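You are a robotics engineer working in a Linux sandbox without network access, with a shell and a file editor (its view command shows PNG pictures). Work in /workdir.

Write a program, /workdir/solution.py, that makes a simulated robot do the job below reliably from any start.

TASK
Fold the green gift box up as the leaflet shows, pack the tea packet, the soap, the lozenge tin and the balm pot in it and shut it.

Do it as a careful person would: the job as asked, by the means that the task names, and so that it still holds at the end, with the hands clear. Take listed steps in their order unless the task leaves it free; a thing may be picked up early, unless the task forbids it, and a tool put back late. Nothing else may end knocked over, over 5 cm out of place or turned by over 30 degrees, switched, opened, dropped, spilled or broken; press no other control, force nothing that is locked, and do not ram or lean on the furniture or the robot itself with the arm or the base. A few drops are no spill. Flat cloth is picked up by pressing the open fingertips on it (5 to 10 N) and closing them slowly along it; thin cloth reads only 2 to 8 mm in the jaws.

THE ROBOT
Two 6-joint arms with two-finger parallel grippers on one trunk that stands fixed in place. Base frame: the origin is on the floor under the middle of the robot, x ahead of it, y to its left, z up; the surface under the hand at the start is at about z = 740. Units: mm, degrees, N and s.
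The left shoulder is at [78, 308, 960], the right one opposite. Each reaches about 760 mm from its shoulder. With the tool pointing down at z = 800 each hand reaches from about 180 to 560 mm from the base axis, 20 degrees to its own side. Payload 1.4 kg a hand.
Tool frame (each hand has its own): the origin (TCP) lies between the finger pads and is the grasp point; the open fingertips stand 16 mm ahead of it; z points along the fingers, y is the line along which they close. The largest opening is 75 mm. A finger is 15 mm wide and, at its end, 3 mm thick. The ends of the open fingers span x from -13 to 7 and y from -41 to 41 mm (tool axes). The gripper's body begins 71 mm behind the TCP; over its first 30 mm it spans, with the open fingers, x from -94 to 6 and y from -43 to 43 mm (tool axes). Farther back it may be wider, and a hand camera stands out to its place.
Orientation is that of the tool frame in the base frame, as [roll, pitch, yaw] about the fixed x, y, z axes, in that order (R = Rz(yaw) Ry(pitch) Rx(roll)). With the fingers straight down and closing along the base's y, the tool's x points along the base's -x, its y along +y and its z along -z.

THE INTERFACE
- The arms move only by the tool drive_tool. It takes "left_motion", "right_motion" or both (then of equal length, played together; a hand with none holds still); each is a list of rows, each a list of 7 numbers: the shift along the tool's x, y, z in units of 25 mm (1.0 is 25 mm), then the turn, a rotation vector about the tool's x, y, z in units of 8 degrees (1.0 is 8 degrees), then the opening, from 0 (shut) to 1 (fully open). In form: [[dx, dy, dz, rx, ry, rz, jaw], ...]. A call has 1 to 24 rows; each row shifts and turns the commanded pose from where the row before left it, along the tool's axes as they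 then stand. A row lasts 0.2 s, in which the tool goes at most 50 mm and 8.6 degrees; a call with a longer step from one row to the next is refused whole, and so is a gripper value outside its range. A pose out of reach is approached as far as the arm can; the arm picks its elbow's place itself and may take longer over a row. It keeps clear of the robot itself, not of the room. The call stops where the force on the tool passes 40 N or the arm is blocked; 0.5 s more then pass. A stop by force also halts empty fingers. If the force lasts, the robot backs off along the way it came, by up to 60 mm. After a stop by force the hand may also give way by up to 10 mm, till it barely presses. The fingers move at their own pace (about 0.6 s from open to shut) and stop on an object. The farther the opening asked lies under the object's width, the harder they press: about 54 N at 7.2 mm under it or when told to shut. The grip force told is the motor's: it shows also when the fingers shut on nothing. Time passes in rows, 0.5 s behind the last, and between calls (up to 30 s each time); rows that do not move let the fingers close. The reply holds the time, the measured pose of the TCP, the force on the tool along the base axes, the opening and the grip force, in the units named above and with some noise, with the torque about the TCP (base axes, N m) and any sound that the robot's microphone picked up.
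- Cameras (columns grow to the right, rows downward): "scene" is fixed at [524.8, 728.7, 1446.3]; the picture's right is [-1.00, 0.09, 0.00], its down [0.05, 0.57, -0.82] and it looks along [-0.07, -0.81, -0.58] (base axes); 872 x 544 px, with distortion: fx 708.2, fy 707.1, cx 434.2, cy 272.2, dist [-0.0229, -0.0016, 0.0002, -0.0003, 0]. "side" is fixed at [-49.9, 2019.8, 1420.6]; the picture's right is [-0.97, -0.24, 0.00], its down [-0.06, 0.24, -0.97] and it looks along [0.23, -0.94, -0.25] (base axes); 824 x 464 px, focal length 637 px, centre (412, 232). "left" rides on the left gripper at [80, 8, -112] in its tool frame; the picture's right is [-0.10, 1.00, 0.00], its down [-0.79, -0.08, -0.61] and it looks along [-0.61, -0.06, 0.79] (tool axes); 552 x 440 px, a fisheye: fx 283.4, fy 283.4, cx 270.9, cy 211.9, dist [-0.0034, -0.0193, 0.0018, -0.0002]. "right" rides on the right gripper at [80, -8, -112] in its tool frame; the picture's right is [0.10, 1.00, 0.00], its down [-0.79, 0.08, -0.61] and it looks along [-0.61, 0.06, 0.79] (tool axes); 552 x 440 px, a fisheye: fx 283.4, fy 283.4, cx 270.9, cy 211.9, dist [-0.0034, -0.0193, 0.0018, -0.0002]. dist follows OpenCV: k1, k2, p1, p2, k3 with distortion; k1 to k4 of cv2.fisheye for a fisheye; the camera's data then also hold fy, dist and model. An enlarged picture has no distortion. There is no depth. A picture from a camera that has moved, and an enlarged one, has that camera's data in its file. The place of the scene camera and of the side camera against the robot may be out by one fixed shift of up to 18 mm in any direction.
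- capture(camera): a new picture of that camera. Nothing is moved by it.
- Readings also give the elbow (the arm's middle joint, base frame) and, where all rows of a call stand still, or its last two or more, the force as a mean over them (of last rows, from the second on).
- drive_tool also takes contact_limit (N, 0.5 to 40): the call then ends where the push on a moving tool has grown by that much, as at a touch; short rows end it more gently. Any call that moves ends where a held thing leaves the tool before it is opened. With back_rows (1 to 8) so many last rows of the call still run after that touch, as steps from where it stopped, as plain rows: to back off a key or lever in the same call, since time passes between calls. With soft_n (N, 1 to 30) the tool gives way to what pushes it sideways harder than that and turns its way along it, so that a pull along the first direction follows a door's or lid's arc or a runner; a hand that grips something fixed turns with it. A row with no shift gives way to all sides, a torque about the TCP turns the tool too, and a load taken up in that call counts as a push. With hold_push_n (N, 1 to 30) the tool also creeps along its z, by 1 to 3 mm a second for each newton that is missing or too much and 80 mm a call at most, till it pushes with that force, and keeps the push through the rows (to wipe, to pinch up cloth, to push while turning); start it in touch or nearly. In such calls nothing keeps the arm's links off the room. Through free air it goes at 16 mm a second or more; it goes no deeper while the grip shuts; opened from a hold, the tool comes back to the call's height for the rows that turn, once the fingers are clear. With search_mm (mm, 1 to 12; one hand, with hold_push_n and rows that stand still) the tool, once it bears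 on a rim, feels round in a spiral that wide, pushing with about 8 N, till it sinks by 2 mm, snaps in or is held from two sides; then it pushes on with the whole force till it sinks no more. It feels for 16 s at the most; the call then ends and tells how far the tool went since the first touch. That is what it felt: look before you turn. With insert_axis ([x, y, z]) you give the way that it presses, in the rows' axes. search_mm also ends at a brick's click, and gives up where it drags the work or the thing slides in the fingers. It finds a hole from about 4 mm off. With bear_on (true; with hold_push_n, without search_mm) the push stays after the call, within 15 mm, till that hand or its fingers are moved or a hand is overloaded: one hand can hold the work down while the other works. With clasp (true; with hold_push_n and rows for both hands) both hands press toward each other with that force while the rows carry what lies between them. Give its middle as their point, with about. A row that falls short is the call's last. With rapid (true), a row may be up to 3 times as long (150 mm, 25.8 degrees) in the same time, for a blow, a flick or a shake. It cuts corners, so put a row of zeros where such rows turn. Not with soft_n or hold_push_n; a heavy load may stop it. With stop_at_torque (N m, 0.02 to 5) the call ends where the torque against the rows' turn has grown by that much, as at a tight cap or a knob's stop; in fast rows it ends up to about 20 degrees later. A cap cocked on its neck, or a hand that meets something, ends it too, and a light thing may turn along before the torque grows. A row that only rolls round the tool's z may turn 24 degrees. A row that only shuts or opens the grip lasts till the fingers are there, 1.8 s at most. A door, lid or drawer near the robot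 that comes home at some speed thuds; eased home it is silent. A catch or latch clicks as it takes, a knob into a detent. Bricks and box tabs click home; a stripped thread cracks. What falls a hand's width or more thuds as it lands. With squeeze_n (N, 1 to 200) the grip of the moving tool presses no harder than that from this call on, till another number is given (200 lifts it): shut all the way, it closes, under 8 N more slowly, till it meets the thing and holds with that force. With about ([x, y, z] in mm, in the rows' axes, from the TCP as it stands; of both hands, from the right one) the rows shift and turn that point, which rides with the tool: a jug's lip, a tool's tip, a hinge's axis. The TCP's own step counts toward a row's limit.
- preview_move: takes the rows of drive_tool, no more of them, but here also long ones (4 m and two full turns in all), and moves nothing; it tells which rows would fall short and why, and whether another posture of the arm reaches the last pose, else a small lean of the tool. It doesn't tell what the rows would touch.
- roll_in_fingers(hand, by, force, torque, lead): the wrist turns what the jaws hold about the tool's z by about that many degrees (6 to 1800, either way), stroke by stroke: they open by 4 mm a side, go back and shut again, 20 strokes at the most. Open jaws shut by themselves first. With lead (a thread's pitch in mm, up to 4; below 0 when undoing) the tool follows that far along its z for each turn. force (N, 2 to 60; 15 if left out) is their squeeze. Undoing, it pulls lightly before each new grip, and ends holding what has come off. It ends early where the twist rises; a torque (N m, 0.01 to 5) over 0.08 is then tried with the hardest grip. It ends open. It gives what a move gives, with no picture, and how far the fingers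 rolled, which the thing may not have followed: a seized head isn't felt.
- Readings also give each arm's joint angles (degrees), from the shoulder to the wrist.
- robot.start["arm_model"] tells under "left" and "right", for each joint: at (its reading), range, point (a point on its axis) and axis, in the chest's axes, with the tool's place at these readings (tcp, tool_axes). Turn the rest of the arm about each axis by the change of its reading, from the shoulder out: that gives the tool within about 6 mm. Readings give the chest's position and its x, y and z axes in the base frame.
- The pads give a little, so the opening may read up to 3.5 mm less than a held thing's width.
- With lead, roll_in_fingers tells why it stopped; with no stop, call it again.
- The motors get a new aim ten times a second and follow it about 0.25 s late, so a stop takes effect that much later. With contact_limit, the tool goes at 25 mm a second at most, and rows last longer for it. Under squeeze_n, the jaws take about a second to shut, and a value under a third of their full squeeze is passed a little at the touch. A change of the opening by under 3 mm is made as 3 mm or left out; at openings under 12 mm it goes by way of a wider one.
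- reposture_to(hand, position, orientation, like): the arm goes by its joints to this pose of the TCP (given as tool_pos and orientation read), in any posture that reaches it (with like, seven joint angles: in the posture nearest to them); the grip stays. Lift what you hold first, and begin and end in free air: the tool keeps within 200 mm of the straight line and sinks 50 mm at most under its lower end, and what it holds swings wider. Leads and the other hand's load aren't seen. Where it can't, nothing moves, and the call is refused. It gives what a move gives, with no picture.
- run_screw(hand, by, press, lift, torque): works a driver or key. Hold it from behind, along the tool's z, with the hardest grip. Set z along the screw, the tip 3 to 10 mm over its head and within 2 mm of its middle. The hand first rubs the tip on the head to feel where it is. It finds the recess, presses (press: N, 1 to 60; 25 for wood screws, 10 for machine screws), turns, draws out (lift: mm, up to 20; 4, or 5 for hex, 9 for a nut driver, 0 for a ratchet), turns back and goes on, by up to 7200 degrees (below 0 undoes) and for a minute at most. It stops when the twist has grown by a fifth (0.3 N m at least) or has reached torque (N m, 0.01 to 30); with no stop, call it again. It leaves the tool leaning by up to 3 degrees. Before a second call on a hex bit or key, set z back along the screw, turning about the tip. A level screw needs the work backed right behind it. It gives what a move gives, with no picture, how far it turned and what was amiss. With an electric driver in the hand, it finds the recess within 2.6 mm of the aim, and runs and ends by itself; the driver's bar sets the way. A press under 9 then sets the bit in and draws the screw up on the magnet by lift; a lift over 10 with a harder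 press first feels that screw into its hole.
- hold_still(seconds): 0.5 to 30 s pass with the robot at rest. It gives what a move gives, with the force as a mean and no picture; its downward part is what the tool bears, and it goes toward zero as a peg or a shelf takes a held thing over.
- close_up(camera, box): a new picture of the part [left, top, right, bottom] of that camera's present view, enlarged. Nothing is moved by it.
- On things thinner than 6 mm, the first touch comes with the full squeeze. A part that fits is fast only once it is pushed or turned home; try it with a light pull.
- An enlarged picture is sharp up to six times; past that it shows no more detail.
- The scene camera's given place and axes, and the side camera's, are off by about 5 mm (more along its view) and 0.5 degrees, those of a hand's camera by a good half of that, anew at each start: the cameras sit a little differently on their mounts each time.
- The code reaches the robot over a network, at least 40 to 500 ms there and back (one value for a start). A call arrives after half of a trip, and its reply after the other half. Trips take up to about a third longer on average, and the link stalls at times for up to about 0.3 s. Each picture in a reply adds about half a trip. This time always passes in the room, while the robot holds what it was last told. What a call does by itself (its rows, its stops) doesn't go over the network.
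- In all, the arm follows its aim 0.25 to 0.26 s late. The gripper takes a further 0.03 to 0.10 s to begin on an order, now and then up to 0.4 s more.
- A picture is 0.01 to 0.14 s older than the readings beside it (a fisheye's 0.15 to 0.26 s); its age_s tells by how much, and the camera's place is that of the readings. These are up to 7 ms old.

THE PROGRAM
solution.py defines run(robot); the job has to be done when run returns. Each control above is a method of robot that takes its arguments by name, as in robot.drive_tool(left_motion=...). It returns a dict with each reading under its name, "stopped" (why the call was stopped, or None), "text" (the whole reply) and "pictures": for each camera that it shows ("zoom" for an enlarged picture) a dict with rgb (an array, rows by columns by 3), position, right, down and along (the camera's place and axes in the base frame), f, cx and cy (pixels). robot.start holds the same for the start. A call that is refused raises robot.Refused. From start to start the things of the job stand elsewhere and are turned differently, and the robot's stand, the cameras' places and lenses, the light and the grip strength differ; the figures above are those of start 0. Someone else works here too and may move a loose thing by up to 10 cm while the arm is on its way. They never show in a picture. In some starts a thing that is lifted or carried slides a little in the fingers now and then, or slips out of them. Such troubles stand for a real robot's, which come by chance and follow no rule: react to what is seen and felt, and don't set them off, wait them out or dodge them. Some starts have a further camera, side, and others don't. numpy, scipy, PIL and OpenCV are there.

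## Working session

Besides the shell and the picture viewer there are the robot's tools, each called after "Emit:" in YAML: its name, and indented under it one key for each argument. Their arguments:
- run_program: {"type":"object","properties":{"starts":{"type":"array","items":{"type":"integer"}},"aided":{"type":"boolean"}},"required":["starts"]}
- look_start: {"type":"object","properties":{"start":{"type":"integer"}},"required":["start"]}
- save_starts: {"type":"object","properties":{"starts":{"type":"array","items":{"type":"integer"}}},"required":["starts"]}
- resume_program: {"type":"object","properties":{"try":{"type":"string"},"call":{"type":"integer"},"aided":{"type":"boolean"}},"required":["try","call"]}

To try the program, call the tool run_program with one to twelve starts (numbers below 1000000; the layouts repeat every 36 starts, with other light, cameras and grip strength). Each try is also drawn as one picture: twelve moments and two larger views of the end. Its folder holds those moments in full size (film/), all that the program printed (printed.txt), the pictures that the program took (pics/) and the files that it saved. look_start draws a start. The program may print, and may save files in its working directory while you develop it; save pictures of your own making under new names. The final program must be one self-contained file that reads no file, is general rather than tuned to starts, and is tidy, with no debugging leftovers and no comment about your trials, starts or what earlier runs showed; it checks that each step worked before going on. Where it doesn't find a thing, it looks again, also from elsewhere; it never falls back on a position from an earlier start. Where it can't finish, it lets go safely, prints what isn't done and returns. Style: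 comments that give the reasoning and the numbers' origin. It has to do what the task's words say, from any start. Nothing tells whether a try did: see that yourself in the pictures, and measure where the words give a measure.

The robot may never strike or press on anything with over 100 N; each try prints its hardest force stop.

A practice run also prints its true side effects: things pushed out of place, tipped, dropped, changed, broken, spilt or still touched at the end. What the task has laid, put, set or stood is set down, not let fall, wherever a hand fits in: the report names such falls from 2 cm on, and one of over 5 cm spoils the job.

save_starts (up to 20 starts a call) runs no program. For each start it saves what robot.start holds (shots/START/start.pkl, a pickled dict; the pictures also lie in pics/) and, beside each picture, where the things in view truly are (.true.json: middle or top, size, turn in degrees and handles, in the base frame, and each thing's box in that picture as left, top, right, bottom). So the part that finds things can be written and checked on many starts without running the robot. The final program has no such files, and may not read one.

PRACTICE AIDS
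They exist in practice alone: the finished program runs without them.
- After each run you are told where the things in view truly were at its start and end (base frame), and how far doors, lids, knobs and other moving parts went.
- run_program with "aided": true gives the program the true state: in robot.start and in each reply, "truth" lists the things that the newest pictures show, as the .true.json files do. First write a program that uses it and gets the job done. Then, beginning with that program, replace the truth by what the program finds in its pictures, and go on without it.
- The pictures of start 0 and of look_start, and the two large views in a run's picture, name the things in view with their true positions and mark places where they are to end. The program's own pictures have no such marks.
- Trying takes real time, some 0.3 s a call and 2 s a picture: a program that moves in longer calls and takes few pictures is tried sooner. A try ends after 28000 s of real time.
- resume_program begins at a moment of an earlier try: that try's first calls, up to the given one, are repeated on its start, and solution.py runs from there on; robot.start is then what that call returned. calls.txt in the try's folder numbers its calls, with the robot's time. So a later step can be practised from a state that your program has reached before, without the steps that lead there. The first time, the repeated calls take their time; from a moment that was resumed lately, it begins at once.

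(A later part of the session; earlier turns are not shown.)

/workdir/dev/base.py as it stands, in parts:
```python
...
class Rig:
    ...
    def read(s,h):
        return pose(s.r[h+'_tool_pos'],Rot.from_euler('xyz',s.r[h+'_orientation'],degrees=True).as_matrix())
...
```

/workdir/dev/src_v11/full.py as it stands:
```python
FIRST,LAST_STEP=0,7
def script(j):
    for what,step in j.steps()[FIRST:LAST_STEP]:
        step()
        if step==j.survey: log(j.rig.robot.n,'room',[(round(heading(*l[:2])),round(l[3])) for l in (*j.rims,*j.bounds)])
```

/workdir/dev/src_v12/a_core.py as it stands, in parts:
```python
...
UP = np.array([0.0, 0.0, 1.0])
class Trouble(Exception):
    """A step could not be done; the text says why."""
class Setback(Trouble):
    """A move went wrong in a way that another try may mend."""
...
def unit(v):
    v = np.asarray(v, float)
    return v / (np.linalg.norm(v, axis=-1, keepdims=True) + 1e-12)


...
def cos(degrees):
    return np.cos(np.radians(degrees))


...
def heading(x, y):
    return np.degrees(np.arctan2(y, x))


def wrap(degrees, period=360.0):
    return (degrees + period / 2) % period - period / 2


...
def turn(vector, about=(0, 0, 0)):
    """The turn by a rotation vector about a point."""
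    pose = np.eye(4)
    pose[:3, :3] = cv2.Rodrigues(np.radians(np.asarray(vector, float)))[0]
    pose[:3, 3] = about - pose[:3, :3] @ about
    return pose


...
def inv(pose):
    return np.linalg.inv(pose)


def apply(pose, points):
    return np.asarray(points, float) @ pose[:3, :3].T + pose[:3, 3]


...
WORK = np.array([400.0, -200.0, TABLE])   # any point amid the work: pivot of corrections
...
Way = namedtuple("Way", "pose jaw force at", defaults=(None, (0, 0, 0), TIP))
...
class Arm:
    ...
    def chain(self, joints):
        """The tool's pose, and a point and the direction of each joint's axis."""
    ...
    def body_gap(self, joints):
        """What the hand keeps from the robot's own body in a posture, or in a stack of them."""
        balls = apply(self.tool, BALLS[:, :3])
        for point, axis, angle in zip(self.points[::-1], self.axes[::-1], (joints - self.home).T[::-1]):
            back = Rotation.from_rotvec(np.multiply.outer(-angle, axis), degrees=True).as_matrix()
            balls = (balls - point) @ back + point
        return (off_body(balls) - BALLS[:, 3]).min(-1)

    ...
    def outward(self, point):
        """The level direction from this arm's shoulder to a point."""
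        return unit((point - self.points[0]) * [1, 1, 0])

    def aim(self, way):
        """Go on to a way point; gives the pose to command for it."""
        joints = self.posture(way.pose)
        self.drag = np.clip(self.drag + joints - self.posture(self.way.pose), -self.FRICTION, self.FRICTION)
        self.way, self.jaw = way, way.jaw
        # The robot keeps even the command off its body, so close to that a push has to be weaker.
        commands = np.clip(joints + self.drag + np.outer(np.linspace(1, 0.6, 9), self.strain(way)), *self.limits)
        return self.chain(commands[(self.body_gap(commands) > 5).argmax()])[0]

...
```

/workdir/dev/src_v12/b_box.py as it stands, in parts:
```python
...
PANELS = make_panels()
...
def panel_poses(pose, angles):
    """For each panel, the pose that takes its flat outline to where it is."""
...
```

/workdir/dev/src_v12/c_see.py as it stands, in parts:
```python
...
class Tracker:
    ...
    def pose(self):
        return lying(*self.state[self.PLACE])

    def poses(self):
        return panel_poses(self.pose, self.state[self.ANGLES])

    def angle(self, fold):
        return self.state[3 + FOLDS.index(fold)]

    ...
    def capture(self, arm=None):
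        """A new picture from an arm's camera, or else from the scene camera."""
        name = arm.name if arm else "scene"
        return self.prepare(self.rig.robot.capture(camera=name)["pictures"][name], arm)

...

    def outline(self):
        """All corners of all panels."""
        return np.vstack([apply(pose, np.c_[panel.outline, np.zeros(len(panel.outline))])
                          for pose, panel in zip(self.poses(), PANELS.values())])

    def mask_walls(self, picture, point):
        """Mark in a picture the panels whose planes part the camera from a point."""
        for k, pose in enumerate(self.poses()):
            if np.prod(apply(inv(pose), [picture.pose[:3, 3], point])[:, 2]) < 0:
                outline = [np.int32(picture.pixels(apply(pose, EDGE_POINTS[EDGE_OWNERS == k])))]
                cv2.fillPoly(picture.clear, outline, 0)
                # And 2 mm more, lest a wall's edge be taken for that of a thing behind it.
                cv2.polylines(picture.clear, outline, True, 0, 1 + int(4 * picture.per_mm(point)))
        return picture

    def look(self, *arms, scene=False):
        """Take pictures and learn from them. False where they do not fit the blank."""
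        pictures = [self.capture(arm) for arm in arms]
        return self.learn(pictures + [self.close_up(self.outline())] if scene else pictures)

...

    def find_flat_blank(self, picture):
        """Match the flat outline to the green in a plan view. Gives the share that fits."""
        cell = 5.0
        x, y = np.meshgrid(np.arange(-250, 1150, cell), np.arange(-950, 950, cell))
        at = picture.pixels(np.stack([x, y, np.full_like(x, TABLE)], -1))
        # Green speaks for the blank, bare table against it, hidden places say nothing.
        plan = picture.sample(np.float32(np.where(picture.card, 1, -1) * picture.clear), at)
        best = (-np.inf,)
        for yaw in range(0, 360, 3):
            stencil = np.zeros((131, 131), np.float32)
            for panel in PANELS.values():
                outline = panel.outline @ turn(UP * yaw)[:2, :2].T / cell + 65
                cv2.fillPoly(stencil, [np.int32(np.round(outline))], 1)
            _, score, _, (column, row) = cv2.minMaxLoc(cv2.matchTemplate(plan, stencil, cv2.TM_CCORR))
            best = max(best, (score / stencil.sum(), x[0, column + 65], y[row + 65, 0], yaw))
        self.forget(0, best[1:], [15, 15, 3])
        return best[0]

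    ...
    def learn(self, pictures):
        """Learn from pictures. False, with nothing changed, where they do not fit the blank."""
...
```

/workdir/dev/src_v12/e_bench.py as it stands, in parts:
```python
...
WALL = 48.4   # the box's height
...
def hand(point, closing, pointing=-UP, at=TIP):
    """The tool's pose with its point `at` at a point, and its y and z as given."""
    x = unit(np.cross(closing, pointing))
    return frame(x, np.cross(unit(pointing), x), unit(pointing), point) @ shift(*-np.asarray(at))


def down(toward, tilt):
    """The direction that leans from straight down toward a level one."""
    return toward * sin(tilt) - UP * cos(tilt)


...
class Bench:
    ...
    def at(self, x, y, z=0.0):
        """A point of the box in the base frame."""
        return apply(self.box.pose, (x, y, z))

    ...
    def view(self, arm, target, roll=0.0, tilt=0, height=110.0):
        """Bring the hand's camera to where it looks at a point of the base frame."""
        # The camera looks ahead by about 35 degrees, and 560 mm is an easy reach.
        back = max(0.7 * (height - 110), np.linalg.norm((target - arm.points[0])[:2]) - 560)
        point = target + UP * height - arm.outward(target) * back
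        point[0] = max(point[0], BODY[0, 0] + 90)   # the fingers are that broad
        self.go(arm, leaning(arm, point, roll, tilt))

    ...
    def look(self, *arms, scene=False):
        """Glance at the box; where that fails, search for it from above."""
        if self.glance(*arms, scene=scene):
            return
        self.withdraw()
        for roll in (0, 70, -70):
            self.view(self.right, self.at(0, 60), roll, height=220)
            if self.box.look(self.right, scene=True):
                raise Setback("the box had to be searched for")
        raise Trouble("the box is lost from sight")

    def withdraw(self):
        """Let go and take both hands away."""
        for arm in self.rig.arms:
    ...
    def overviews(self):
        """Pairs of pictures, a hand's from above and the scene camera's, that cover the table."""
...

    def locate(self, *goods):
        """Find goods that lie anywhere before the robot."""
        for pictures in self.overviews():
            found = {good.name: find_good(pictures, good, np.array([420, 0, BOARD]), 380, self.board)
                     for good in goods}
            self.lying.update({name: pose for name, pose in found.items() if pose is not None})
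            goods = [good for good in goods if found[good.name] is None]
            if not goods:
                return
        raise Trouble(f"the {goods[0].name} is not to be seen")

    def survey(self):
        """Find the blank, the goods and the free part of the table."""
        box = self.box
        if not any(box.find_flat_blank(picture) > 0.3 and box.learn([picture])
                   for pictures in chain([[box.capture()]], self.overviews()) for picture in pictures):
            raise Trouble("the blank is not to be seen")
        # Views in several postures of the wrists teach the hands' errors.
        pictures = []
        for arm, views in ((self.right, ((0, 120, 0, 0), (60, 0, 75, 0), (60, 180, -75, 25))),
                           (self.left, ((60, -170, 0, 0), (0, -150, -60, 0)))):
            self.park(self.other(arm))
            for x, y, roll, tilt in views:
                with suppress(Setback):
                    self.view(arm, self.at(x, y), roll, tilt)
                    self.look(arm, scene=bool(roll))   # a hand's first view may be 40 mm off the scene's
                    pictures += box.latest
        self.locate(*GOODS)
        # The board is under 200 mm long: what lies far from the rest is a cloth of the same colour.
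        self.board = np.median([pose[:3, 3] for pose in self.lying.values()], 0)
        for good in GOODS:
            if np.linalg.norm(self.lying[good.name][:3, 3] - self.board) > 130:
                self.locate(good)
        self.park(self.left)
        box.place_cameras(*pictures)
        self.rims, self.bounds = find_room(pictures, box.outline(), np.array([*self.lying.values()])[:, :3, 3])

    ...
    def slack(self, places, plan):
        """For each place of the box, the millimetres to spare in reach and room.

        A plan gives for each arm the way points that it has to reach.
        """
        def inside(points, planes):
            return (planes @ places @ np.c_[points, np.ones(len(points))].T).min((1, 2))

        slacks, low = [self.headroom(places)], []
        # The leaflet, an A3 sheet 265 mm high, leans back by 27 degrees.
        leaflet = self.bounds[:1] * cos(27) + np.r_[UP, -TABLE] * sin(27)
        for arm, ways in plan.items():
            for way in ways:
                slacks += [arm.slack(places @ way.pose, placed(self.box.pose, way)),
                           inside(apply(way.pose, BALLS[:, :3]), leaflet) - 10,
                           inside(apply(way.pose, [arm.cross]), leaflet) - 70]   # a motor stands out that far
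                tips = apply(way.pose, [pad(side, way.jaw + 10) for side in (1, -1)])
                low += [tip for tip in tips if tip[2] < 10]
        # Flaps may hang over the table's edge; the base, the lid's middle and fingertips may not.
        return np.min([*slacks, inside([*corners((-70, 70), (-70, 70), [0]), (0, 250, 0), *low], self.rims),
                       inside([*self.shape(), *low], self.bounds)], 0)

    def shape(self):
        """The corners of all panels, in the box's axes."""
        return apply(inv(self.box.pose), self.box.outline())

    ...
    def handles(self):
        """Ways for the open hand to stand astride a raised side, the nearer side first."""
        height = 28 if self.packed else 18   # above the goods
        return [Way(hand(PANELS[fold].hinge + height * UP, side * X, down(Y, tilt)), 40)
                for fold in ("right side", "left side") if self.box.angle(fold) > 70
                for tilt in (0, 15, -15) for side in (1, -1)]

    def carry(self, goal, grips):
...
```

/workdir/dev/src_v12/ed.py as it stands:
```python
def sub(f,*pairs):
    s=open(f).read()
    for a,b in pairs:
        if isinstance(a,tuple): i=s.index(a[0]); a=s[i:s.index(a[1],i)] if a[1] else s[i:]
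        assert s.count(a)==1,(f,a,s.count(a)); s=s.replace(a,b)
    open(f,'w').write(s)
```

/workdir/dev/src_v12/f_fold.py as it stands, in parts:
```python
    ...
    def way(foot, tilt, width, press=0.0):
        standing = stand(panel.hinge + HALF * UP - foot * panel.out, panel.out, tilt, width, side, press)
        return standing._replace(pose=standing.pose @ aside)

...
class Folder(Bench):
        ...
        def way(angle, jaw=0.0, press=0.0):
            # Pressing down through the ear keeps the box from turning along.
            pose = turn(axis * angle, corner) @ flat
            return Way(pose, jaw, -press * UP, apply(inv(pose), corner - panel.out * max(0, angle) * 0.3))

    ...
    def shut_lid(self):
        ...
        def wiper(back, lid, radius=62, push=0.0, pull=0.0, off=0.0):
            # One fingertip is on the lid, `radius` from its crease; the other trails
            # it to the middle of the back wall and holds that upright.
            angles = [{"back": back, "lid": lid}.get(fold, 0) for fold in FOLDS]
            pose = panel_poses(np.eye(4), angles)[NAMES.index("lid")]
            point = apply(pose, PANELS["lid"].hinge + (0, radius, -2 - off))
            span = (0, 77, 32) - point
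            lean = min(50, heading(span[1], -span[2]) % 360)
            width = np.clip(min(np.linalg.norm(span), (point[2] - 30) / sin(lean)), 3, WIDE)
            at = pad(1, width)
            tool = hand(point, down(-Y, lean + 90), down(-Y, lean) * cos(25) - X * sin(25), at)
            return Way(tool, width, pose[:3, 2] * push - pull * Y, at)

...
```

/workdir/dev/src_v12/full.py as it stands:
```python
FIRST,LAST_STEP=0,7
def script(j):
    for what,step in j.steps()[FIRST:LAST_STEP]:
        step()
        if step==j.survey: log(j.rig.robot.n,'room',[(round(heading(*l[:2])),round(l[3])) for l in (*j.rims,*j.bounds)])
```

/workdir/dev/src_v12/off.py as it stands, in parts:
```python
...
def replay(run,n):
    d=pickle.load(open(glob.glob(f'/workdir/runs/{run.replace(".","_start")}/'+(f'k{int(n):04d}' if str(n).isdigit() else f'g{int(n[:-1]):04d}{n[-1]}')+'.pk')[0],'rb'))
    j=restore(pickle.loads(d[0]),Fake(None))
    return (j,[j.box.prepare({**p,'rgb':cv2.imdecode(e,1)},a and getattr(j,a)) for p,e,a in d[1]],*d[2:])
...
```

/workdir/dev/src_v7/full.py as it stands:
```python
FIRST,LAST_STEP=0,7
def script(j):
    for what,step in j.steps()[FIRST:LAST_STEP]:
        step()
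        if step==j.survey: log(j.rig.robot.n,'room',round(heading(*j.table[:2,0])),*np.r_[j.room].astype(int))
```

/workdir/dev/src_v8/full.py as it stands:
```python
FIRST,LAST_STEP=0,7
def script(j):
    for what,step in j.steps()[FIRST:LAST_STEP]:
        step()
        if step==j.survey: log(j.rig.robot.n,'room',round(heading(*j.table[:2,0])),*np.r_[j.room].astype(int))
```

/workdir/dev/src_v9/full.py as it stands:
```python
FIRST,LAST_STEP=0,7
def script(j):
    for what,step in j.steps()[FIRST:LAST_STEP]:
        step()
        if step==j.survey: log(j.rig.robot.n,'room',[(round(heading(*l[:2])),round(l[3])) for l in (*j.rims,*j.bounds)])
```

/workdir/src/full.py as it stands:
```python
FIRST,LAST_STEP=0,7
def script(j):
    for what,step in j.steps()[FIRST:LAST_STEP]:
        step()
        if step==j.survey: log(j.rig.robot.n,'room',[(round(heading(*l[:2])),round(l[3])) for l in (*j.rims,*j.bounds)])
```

View /workdir/runs/086_start68/film/09_911s.png

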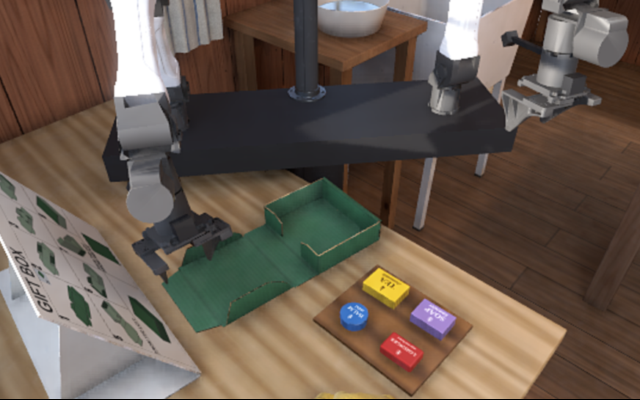

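```bash
cd /workdir/src; python3 - <<'E'
from ed import sub
sub('e_bench.py',
("leaflet) - 70]   # a motor stands out that far","leaflet) - 100]   # a motor stands out that far"),
("""        for roll in (0, 70, -70):
            self.view(self.right, self.at(0, 60), roll, height=220)
            if self.box.look(self.right, scene=True):
                raise Setback("the box had to be searched for")
        raise Trouble("the box is lost from sight")
""","""        for roll in (0, 70, -70):
            self.view(self.right, self.at(0, 60), roll, height=220)
            if self.box.look(self.right, scene=True):
                break
        else:
            self.find_box()
        raise Setback("the box had to be searched for")
"""),
("""    def locate(self, *goods):""","""    def find_box(self):
        \"\"\"Find the box anywhere before the robot.\"\"\"
        if not any(self.box.match_shape(picture) > 0.3 and self.box.learn([picture])
                   for pictures in chain([[self.box.capture()]], self.overviews()) for picture in pictures):
            raise Trouble("the box is not to be seen")

    def locate(self, *goods):"""),
("""        if not any(box.find_flat_blank(picture) > 0.3 and box.learn([picture])
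                   for pictures in chain([[box.capture()]], self.overviews()) for picture in pictures):
            raise Trouble("the blank is not to be seen")
""","""        self.find_box()
"""),
("""        return [Way(hand(PANELS[fold].hinge + height * UP, side * X, down(Y, tilt)), 40)
                for fold in ("right side", "left side") if self.box.angle(fold) > 70
                for tilt in (0, 15, -15) for side in (1, -1)]
""","""        # The outer finger passes the side's edge by 8 mm.
        jaws = {fold: 2 * (WALL * cos(self.box.angle(fold)) + 8) for fold in ("right side", "left side")}
        return [Way(hand(PANELS[fold].hinge + height * UP, side * X, down(Y, tilt)), max(40, jaw))
                for fold, jaw in jaws.items() if jaw < 70 for tilt in (0, 15, -15) for side in (1, -1)]
"""))
sub('c_see.py',
(("    def outline(self):","    def mask_walls"),'''    def outlines(self, pose):
        """Each panel's corners, with the base at a pose."""
        return [apply(part, np.c_[panel.outline, np.zeros(len(panel.outline))])
                for part, panel in zip(panel_poses(pose, self.state[self.ANGLES]), PANELS.values())]

    def outline(self):
        return np.vstack(self.outlines(self.pose))

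'''),
('''    def find_flat_blank(self, picture):
        """Match the flat outline to the green in a plan view. Gives the share that fits."""
        cell = 5.0
''','''    def match_shape(self, picture):
        """Lay the box's shape on the green in a plan view. Gives the share that fits."""
        cell, panels, sight = 5.0, self.outlines(np.eye(4)), WORK - picture.pose[:3, 3]
'''),
('''            for panel in PANELS.values():
                outline = panel.outline @ turn(UP * yaw)[:2, :2].T / cell + 65
                cv2.fillPoly(stencil, [np.int32(np.round(outline))], 1)
''','''            for panel in panels:
                # What stands up shows farther from the camera than it is.
                shown = apply(turn(UP * yaw), panel) - np.outer(panel[:, 2], sight / sight[2])
                cv2.fillPoly(stencil, [np.int32(np.round(shown[:, :2] / cell + 65))], 1)
'''))
sub('e_bench.py',("return apply(inv(self.box.pose), self.box.outline())","return np.vstack(self.box.outlines(np.eye(4)))"))
sub('f_fold.py',
("""            lean = min(50, heading(span[1], -span[2]) % 360)
""","""            # Far out the hand stays more upright, to keep its wrist off the leaflet.
            lean = min(50, 88 - 0.4 * radius, heading(span[1], -span[2]) % 360)
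"""))
sub('a_core.py',("return self.chain(commands[(self.body_gap(commands) > 5).argmax()])[0]","return self.chain(commands[np.minimum(self.body_gap(commands), 5).argmax()])[0]"))
E
grep -n "find_flat_blank" *.py | cut -c1-100; (python3 t21.py 086.68 086.104 086.140 & python3 t21.py 086.56 086.92 086.128 & python3 t21.py 081.86 081.87 081.88 081.89 081.90 & python3 t21.py 081.93 081.94 081.95 081.96 081.97; wait) 2>&1 | cut -c1-700
```

```text
t1.py:5:    p=tr.prepare(st['pictures']['scene']); sc=tr.find_flat_blank(p); t1=time.time(); ok=tr.l
t2.py:5:    p=tr.prepare(st['pictures']['scene']); sc=tr.find_flat_blank(p); tr.learn(p)
t2.py:12:p=tr.prepare(st['pictures']['scene']); sc=tr.find_flat_blank(p); tr.learn(p)
t4.py:4:    st,th=shot(i); th={t['name']:t for t in th}; j=Job(Fake(st)); p=j.box.prepare(st['pictur
086.68 [(-50, -113), (40, 457), (122, 519), (-140, 366)] f:27>(344,-183,111) ear:22>(335,-154,138) ear:18>(308,-31,213) ear:17>(332,-17,213) inn:15>(317,-145,142) top:25>(332,-153,112) roll:11>(365,-93,152) tab:25>(314,-158,136) lw:26>(317,-18,211) tip:15>(356,-18,221) t:15l15.1 s:15l30.1 l:15l37.0 b:15r30.1 shut:10>(329,-18,181) 6s
081.93 [(0, -284), (90, 784), (167, 716), (-90, -10)] rs:22>(440,-297,159) ear:25>(407,-306,169) roll:25>(401,-175,174) rw:26>(548,-170,141) tip:26>(539,-182,154) t:27>(389,-119,175)r15.1 s:25l30.1 l:25l15.1 b:27r30.1 12s
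086.104 [(-50, -110), (40, 457), (123, 523), (-140, 364)] ear:20>(338,-155,134) ear:18>(308,-32,213) ear:18>(332,-18,213) inn:16>(317,-146,142) top:25>(338,-163,112) roll:12>(365,-97,152) tab:26>(314,-151,141) lw:26>(314,-17,211) tip:14>(356,-20,221) t:15l15.1 s:15l22.1 l:15l30.0 b:15l22.1 shut:9>(338,-31,178) 6s
086.56 [(-4, -138), (86, 786), (178, 467), (-94, 59)] rs:30>(305,-511,173) ear:25>(278,-483,155) inn:19>(326,-540,170) roll:-1>(353,-234,170) tab:25>(335,-228,168) rw:-1>(353,-223,181)>(356,-246,181) f:12>(353,-241,179) t:23>(338,-75,168)l8.1 s:25l15.1 l:25l8.1 b:25r15.1 shut:17>(329,-147,185) 13s
081.86 [(3, -295), (93, 858), (-164, 635), (-87, -38)] ear:25>(415,-264,177) roll:25>(412,-179,182) rw:25>(418,-151,195) t:32>(406,-131,185)r15.1 s:32r30.1 l:25l30.1 b:32r22.1 16s
086.140 [(-51, -113), (39, 453), (123, 529), (-141, 371)] ear:21>(336,-154,134) ear:20>(312,-34,214) ear:18>(333,-20,212) inn:23>(324,-154,141) fro:25>(366,-134,138) roll:15>(363,-100,153) tab:25>(312,-148,142) lw:25>(318,-22,210) tip:17>(360,-22,218) t:17l15.1 s:17l22.1 l:17l37.0 b:17r30.1 shut:11>(327,-19,183) 6s
081.87 [(3, -269), (93, 816), (-172, 680), (-87, -5)] rs:26>(443,-260,164) ear:25>(410,-266,172) roll:25>(404,-175,175) rw:24>(389,-129,195) t:30r15.1 s:30r30.1 l:24l30.1 b:30r22.1 6s
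081.94 [(2, -324), (92, 836), (-170, 660), (-88, -46)] rs:15>(468,-238,213) ear:26>(441,-246,170) roll:25>(432,-175,182) rw:26>(609,-340,112) tuc:26>(588,-340,138) t:15>(414,-123,181)r15.1 s:14l30.1 l:15l22.1 b:15r30.1 12s
086.92 [(-3, -112), (87, 790), (176, 474), (-93, 54)] rs:26>(302,-517,171) ear:25>(272,-488,153) inn:3>(335,-176,168) top:9>(344,-167,166) fro:7>(302,-124,132)>(305,-118,127) roll:0>(353,-230,167) lw:23>(302,-459,140) rw:-1>(326,-625,110) f:6>(317,-510,135) t:24>(263,-195,178)>(338,-66,175)l8.1 s:25l15.1 l:25l8.1 b:25r15.1 shut:16>(335,-143,183) 12s
081.88 [(3, -303), (93, 801), (166, 756), (-87, -12)] rs:8>(457,-239,202) ear:27>(418,-239,186) roll:25>(427,-174,184) rw:25>(580,-128,138) tip:25>(541,-148,161) t:26>(409,-99,178)r22.1 s:25l30.1 l:25l15.1 b:26r30.1 8s
081.95 [(-6, -270), (84, 782), (172, 661), (-96, -5)] rs:20>(437,-262,170) ear:25>(413,-265,176) roll:25>(395,-182,173) rw:25>(404,-182,183) t:38>(398,-165,176)r15.1 s:38r22.1 l:25l30.1 b:38r22.1 9s
086.128 [(-2, -136), (88, 795), (178, 464), (-92, 47)] rs:26>(308,-509,174) ear:25>(281,-483,156) inn:13>(329,-380,171) roll:-1>(353,-211,171) tab:27>(332,-211,169) rw:-4>(350,-226,182)>(353,-246,182) f:10>(344,-238,182) t:23>(335,-72,174)l8.1 s:26l15.1 l:24l8.1 b:26r15.1 shut:17>(335,-144,184) 9s
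081.89 [(-4, -269), (86, 818), (169, 710), (-94, -5)] rs:27>(418,-251,164) ear:25>(412,-262,174) roll:25>(397,-179,174) rw:25>(409,-179,182) t:40>(403,-162,175)r15.1 s:46r30.1 l:26l30.1 b:49r22.1 8s
081.96 [(3, -305), (93, 868), (169, 756), (-87, -45)] rs:15>(468,-229,201) ear:25>(441,-243,203) ear:26>(420,-243,187) roll:24>(414,-178,184) rw:25>(582,-164,141) tip:25>(549,-178,157) t:18>(399,-118,182)r15.1 s:18l30.1 l:18l15.1 b:18r30.1 6s
081.97 [(1, -272), (91, 791), (172, 692), (-89, 19)] t:37>(383,-125,179)r15.1 s:25l30.1 l:25l15.1 b:37r22.1 4s
081.90 [(-8, -260), (82, 796), (-178, 589), (-98, 9)] rs:26>(396,-258,170) roll:26>(381,-186,172) rw:25>(399,-186,184) t:36>(387,-166,176)r15.1 s:36r22.1 l:25l30.1 b:36r15.1 6s
```

```bash
cd /workdir/src; python3 - <<'E'
from ed import sub
sub('a_core.py',("""    def aim(self, way):""","""    def motor(self, poses):
        \"\"\"For a stack of poses, the middle of the motor that stands 70 mm out from the wrist.\"\"\"
        wrist = poses[:, :3, :3] @ self.cross + poses[:, :3, 3]
        return wrist + 70 * unit(np.cross(poses[:, :3, 2], np.cross(UP, self.outward(wrist))))

    def aim(self, way):"""))
sub('e_bench.py',("""inside(apply(way.pose, [arm.cross]), leaflet) - 100]   # a motor stands out that far""","""arm.motor(places @ way.pose) @ leaflet[0, :3] + leaflet[0, 3] - 45]   # to its rim"""))
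E
(python3 t21.py 086.68 086.104 086.140 & python3 t21.py 086.56 086.92 086.128; wait) 2>&1 | cut -c60-700
cat > t28.py <<'E'
# table-wide search on saved looks
exec(open('off.py').read())
for a in sys.argv[1:]:
    fs=sorted(glob.glob('/workdir/runs/'+a.replace('.','_start')+'/g*.pk'))+sorted(glob.glob('/workdir/runs/'+a.replace('.','_start')+'/k*.pk'))[3::12]
    out=[]
    for f in fs:
        n=os.path.basename(f)[1:-3]
        if not n.isdigit(): continue
        j,ps,t=replay(a,n)[:3]; j.box.learn(ps); s=j.box.state.copy(); S=j.box.spread.copy()
        for p in ps:
            j.box.state,j.box.spread=s.copy(),S.copy(); sc=j.box.match_shape(p); ok=sc>.3 and j.box.learn([p]); d=j.box.state[:3]-s[:3]
            out.append(f'{n}{p.arm.name[0] if p.arm else "s"}:{sc:.2f}'+(' -' if not ok else ' ok' if np.hypot(*d[:2])<8 and abs(wrap(d[2]))<4 else ' WRONG%d,%d'%(np.hypot(*d[:2]),wrap(d[2]))))
    print(a,*out,sep=' | ')
E
(python3 t28.py 086.68 & python3 t28.py 081.87 & python3 t28.py 086.92; wait) 2>&1 | cut -c1-900
```

```text
27>(344,-183,111) ear:22>(335,-154,138) ear:18>(308,-31,213) ear:17>(332,-17,213) inn:15>(317,-145,142) top:25>(332,-153,112) roll:11>(365,-93,152) tab:25>(314,-158,136) lw:26>(317,-18,211) tip:15>(356,-18,221) t:15l15.1 s:15l30.1 l:15l37.0 b:15r30.1 shut:12>(326,-18,184) 3s
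ar:20>(338,-155,134) ear:18>(308,-32,213) ear:18>(332,-18,213) inn:16>(317,-146,142) top:25>(338,-163,112) roll:12>(365,-97,152) tab:26>(314,-151,141) lw:26>(314,-17,211) tip:14>(356,-20,221) t:15l15.1 s:15l22.1 l:15l30.0 b:15l22.1 shut:13>(323,-17,186) 3s
>(305,-511,173) ear:25>(278,-483,155) inn:19>(326,-540,170) roll:-1>(347,-240,166) rw:1>(341,-215,184)>(365,-238,179) f:12>(353,-247,179) t:25>(338,-67,174)l8.1 s:25l15.1 l:25l8.1 b:25r15.1 shut:19>(350,-176,179) 6s
ar:21>(336,-154,134) ear:20>(312,-34,214) ear:18>(333,-20,212) inn:23>(324,-154,141) fro:25>(366,-134,138) roll:15>(363,-100,153) tab:25>(312,-148,142) lw:25>(318,-22,210) tip:17>(360,-22,218) t:17l15.1 s:17l22.1 l:17l37.0 b:17r30.1 shut:12>(342,-36,180) 3s
>(302,-517,171) ear:25>(272,-488,153) inn:3>(335,-176,168) top:9>(344,-167,166) fro:7>(302,-124,132)>(305,-118,127) roll:2>(359,-113,165) rw:0>(365,-99,177) tip:13>(353,-251,177) t:25>(338,-65,176)l8.1 s:26l15.1 l:24l8.1 b:26r15.1 5s
6>(308,-509,174) ear:25>(281,-483,156) inn:13>(329,-380,171) roll:-0>(347,-235,167) rw:-1>(356,-250,180)>(362,-259,180) f:10>(353,-242,180) t:23>(335,-76,169)l8.1 s:23l15.1 l:23l8.1 b:23r15.1 shut:17>(335,-142,184) 5s
081.87 | 0011r:0.44 ok | 0011s:0.69 ok | 0081r:0.53 ok | 0159r:0.33 ok | 0234r:0.51 - | 0345l:0.61 ok | 0445r:0.50 - | 0525r:0.67 ok | 0657r:0.10 -
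086.92 | 0011l:0.33 ok | 0079r:0.53 ok | 0150r:0.47 ok | 0225r:0.53 ok | 0296r:0.42 ok | 0392r:0.50 - | 0460l:0.63 ok | 0561r:0.49 - | 0630r:0.42 - | 0706r:0.55 ok | 0834r:0.14 - | 0834s:0.95 -
086.68 | 0010r:0.45 ok | 0010s:0.74 ok | 0082r:0.50 - | 0082s:0.58 - | 0159r:0.47 ok | 0159s:0.87 ok | 0243r:0.58 ok | 0243s:0.89 ok | 0318r:0.60 ok | 0318s:0.79 ok | 0416r:0.68 ok | 0416s:0.76 ok | 0512r:0.57 ok | 0512s:0.52 ok | 0586r:0.58 - | 0586s:0.93 ok | 0662r:0.87 - | 0662s:0.90 ok | 0798r:0.14 - | 0798s:0.63 ok
```

```bash
cd /workdir/src; ./mk full.py
```

```text
(no output)
```

Emit:
run_program:
  starts: [128,68,104,164,176,92,113,114,115,116,117,118]
  aided: true

```text
start 128: the program ran to its end; ended at 1274 s after 863 calls; force stops 0; side effects: none; picture: runs/087_start128/film.png
truly, at the start (base frame, mm): green gift box middle [286.0, -210.0, 741.0], turned -178.0 degrees; tea packet middle [242.0, 127.0, 758.0], turned -115.0 degrees; green gift box inside top [286.0, -212.0, 742.0], turned -178.0 degrees; soap middle [285.0, 213.0, 758.0], turned -115.0 degrees; lozenge tin middle [360.0, 175.0, 757.0], turned -115.0 degrees; balm pot middle [317.0, 90.0, 757.0], turned -117.0 degrees; green gift box wall top middle [282.0, -83.0, 741.0], turned to -0.0 degrees (shut 90.0, open 0.0); green gift box front wall middle [283.0, -110.0, 741.0], turned to -0.0 degrees (shut 90.0, open 0.0); green gift box inner wall middle [282.0, -56.0, 741.0], turned to -0.0 degrees (shut 90.0, open 0.0); goods board middle [301.0, 151.0, 744.0], turned -117.0 degrees; green gift box left front ear middle [393.0, -105.0, 741.0], turned to -0.0 degrees (shut 90.0, open 0.0); green gift box left side middle [397.0, -207.0, 741.0], turned to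 0.0 degrees (shut 90.0, open 0.0); yellow t-shirt middle [532.0, 212.0, 774.0], its own corners (two of the hem, then the upper outer ends) [[471.0, 215.0, 742.0], [529.0, 215.0, 741.0], [557.0, 116.0, 741.0], [495.0, 286.0, 741.0]], the middle of its top edge [614.0, 190.0, 742.0], 19% lying open; green gift box right front ear middle [173.0, -111.0, 741.0], turned to -0.0 degrees (shut 90.0, open 0.0); green gift box right side middle [175.0, -213.0, 741.0], turned to 0.0 degrees (shut 90.0, open 0.0); green gift box back wall middle [289.0, -310.0, 741.0], turned to -0.0 degrees (shut 90.0, open 0.0)
truly, at the end (base frame, mm): green gift box middle [363.0, -203.0, 741.0], turned 179.0 degrees; tea packet middle [335.0, -233.0, 752.0], turned 179.0 degrees; green gift box inside top [363.0, -205.0, 742.0], turned 179.0 degrees; soap middle [399.0, -182.0, 752.0], turned 179.0 degrees; lozenge tin middle [326.0, -178.0, 751.0], turned 179.0 degrees; balm pot middle [403.0, -237.0, 752.0], turned -178.0 degrees; green gift box right back ear middle [302.0, -275.0, 765.0], turned to 89.5 degrees (shut 90.0, open 0.0); green gift box back wall middle [362.0, -280.0, 766.0], turned to 87.6 degrees (shut 90.0, open 0.0); green gift box left back ear middle [421.0, -277.0, 766.0], turned to 89.6 degrees (shut 90.0, open 0.0); green gift box lid middle [363.0, -210.0, 787.0], turned to 94.9 degrees (shut 90.0, open 0.0); green gift box right lid wing middle [283.0, -206.0, 768.0], turned to 95.7 degrees (shut 90.0, open 0.0); goods board middle [301.0, 151.0, 744.0], turned -117.0 degrees; green gift box right side middle [277.0, -202.0, 766.0], turned to 89.9 degrees (shut 90.0, open 0.0); leaflet middle [563.0, -320.0, 873.0], turned -92.0 degrees; yellow t-shirt middle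 [532.0, 212.0, 774.0], its own corners (two of the hem, then the upper outer ends) [[471.0, 215.0, 742.0], [529.0, 215.0, 741.0], [557.0, 116.0, 741.0], [495.0, 286.0, 741.0]], the middle of its top edge [614.0, 190.0, 742.0], 19% lying open; green gift box left lid wing middle [444.0, -209.0, 768.0], turned to 95.3 degrees (shut 90.0, open 0.0)
truly, parts that move: green gift box wall top turns from 90 (shut) to 0 (open) degrees: -0 at the start, -0 to 94.1 on the way, 82.2 at the end; green gift box front wall turns from 90 (shut) to 0 (open) degrees: -0 at the start, -0.1 to 93.2 on the way, 89.5 at the end; green gift box inner wall turns from 90 (shut) to 0 (open) degrees: -0 at the start, -0.1 to 109.3 on the way, 96.9 at the end; green gift box left front ear turns from 90 (shut) to 0 (open) degrees: -0 at the start, -9.2 to 161.2 on the way, 89.6 at the end; green gift box left side turns from 90 (shut) to 0 (open) degrees: 0 at the start, 0 to 141.9 on the way, 89.6 at the end; green gift box right front ear turns from 90 (shut) to 0 (open) degrees: -0 at the start, -14.1 to 160.4 on the way, 89.6 at the end; green gift box right side turns from 90 (shut) to 0 (open) degrees: 0 at the start, 0 to 142.7 on the way, 89.9 at the end; green gift box back wall turns from 90 (shut) to 0 (open) degrees: -0 at the start, -0.7 to 90.6 on the way, 87.6 at the end

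start 68: the program ran to its end; ended at 1204 s after 801 calls; force stops 0; side effects: none; picture: runs/087_start68/film.png
truly, at the start (base frame, mm): green gift box middle [309.0, -162.0, 741.0], turned 110.0 degrees; tea packet middle [485.0, 75.0, 758.0], turned -139.0 degrees; green gift box inside top [307.0, -163.0, 742.0], turned 110.0 degrees; soap middle [560.0, 135.0, 758.0], turned -139.0 degrees; lozenge tin middle [612.0, 69.0, 757.0], turned -139.0 degrees; balm pot middle [538.0, 9.0, 757.0], turned -141.0 degrees; green gift box front wall middle [403.0, -128.0, 741.0], turned to -0.0 degrees (shut 90.0, open 0.0); green gift box wall top middle [428.0, -118.0, 741.0], turned to -0.0 degrees (shut 90.0, open 0.0); green gift box left side middle [347.0, -266.0, 741.0], turned to 0.0 degrees (shut 90.0, open 0.0); green gift box left front ear middle [443.0, -231.0, 741.0], turned to -0.0 degrees (shut 90.0, open 0.0); green gift box inner wall middle [453.0, -109.0, 741.0], turned to -0.0 degrees (shut 90.0, open 0.0); green gift box back wall middle [215.0, -197.0, 741.0], turned to -0.0 degrees (shut 90.0, open 0.0); green gift box right side middle [270.0, -58.0, 741.0], turned to 0.0 degrees (shut 90.0, open 0.0); green gift box right front ear middle [366.0, -23.0, 741.0], turned to -0.0 degrees (shut 90.0, open 0.0); green gift box left back ear middle [254.0, -300.0, 741.0], turned to 0.0 degrees (shut 90.0, open 0.0); green gift box right back ear middle [177.0, -93.0, 741.0], turned to 0.0 degrees (shut 90.0, open 0.0)
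truly, at the end (base frame, mm): green gift box middle [325.0, -13.0, 741.0], turned -176.0 degrees; tea packet middle [305.0, -45.0, 752.0], turned 6.0 degrees; green gift box inside top [325.0, -15.0, 742.0], turned -176.0 degrees; soap middle [364.0, 12.0, 752.0], turned 4.0 degrees; lozenge tin middle [289.0, 16.0, 751.0], turned -173.0 degrees; balm pot middle [366.0, -43.0, 752.0], turned -164.0 degrees; leaflet middle [477.0, -427.0, 873.0], turned -148.0 degrees; green gift box wall top middle [320.0, 60.0, 790.0], turned to 83.3 degrees (shut 90.0, open 0.0); green gift box front wall middle [320.0, 63.0, 766.0], turned to 89.5 degrees (shut 90.0, open 0.0); green gift box inner wall middle [320.0, 56.0, 767.0], turned to 95.8 degrees (shut 90.0, open 0.0); green gift box right front ear middle [263.0, 55.0, 766.0], turned to 89.6 degrees (shut 90.0, open 0.0); green gift box left front ear middle [377.0, 64.0, 766.0], turned to 89.6 degrees (shut 90.0, open 0.0); green gift box lid flap middle [320.0, 52.0, 763.0], turned to 84.9 degrees (shut 90.0, open 0.0); green gift box right back ear middle [271.0, -90.0, 766.0], turned to 89.5 degrees (shut 90.0, open 0.0); green gift box back wall middle [331.0, -89.0, 766.0], turned to 87.6 degrees (shut 90.0, open 0.0); green gift box left back ear middle [390.0, -81.0, 765.0], turned to 89.4 degrees (shut 90.0, open 0.0)
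truly, parts that move: green gift box front wall turns from 90 (shut) to 0 (open) degrees: -0 at the start, -0.1 to 103.6 on the way, 89.5 at the end; green gift box wall top turns from 90 (shut) to 0 (open) degrees: -0 at the start, -0 to 94.6 on the way, 83.3 at the end; green gift box left side turns from 90 (shut) to 0 (open) degrees: 0 at the start, 0 to 142.7 on the way, 89.8 at the end; green gift box left front ear turns from 90 (shut) to 0 (open) degrees: -0 at the start, -14.2 to 158.2 on the way, 89.6 at the end; green gift box inner wall turns from 90 (shut) to 0 (open) degrees: -0 at the start, -0 to 103.6 on the way, 95.8 at the end; green gift box back wall turns from 90 (shut) to 0 (open) degrees: -0 at the start, -1 to 90.6 on the way, 87.6 at the end; green gift box right side turns from 90 (shut) to 0 (open) degrees: 0 at the start, 0 to 143.5 on the way, 89.6 at the end; green gift box right front ear turns from 90 (shut) to 0 (open) degrees: -0 at the start, -17.2 to 156.7 on the way, 89.6 at the end

start 104: the program ran to its end; ended at 1372 s after 806 calls; force stops 0; side effects: none; picture: runs/087_start104/film.png
truly, at the start (base frame, mm): green gift box middle [309.0, -162.0, 741.0], turned 110.0 degrees; tea packet middle [485.0, 75.0, 758.0], turned -139.0 degrees; green gift box inside top [307.0, -163.0, 742.0], turned 110.0 degrees; soap middle [560.0, 135.0, 758.0], turned -139.0 degrees; lozenge tin middle [612.0, 70.0, 757.0], turned -139.0 degrees; balm pot middle [538.0, 9.0, 757.0], turned -141.0 degrees; green gift box right side middle [270.0, -58.0, 741.0], turned to 0.0 degrees (shut 90.0, open 0.0); green gift box front wall middle [403.0, -127.0, 741.0], turned to -0.0 degrees (shut 90.0, open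 0.0); green gift box back wall middle [215.0, -197.0, 741.0], turned to -0.0 degrees (shut 90.0, open 0.0); green gift box right front ear middle [366.0, -23.0, 741.0], turned to -0.0 degrees (shut 90.0, open 0.0); green gift box wall top middle [428.0, -118.0, 741.0], turned to -0.0 degrees (shut 90.0, open 0.0); green gift box right back ear middle [177.0, -93.0, 741.0], turned to 0.0 degrees (shut 90.0, open 0.0); green gift box left side middle [347.0, -266.0, 741.0], turned to 0.0 degrees (shut 90.0, open 0.0); green gift box inner wall middle [453.0, -109.0, 741.0], turned to -0.0 degrees (shut 90.0, open 0.0); green gift box left front ear middle [443.0, -230.0, 741.0], turned to -0.0 degrees (shut 90.0, open 0.0); green gift box left back ear middle [254.0, -300.0, 741.0], turned to 0.0 degrees (shut 90.0, open 0.0)
truly, at the end (base frame, mm): green gift box middle [321.0, -12.0, 741.0], turned -174.0 degrees; tea packet middle [298.0, -42.0, 752.0], turned 5.0 degrees; green gift box inside top [322.0, -14.0, 742.0], turned -174.0 degrees; soap middle [358.0, 17.0, 752.0], turned 5.0 degrees; lozenge tin middle [284.0, 12.0, 751.0], turned -171.0 degrees; balm pot middle [363.0, -40.0, 752.0], turned -159.0 degrees; leaflet middle [477.0, -427.0, 873.0], turned -148.0 degrees; green gift box wall top middle [314.0, 60.0, 790.0], turned to 81.9 degrees (shut 90.0, open 0.0); green gift box front wall middle [314.0, 63.0, 766.0], turned to 89.5 degrees (shut 90.0, open 0.0); green gift box inner wall middle [314.0, 57.0, 767.0], turned to 97.2 degrees (shut 90.0, open 0.0); green gift box left front ear middle [370.0, 66.0, 765.0], turned to 89.6 degrees (shut 90.0, open 0.0); green gift box right front ear middle [257.0, 54.0, 765.0], turned to 89.6 degrees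 (shut 90.0, open 0.0); green gift box lid flap middle [315.0, 53.0, 764.0], turned to 85.1 degrees (shut 90.0, open 0.0); green gift box right back ear middle [270.0, -91.0, 765.0], turned to 89.4 degrees (shut 90.0, open 0.0); green gift box back wall middle [329.0, -88.0, 766.0], turned to 87.6 degrees (shut 90.0, open 0.0); green gift box left back ear middle [388.0, -79.0, 765.0], turned to 89.5 degrees (shut 90.0, open 0.0)
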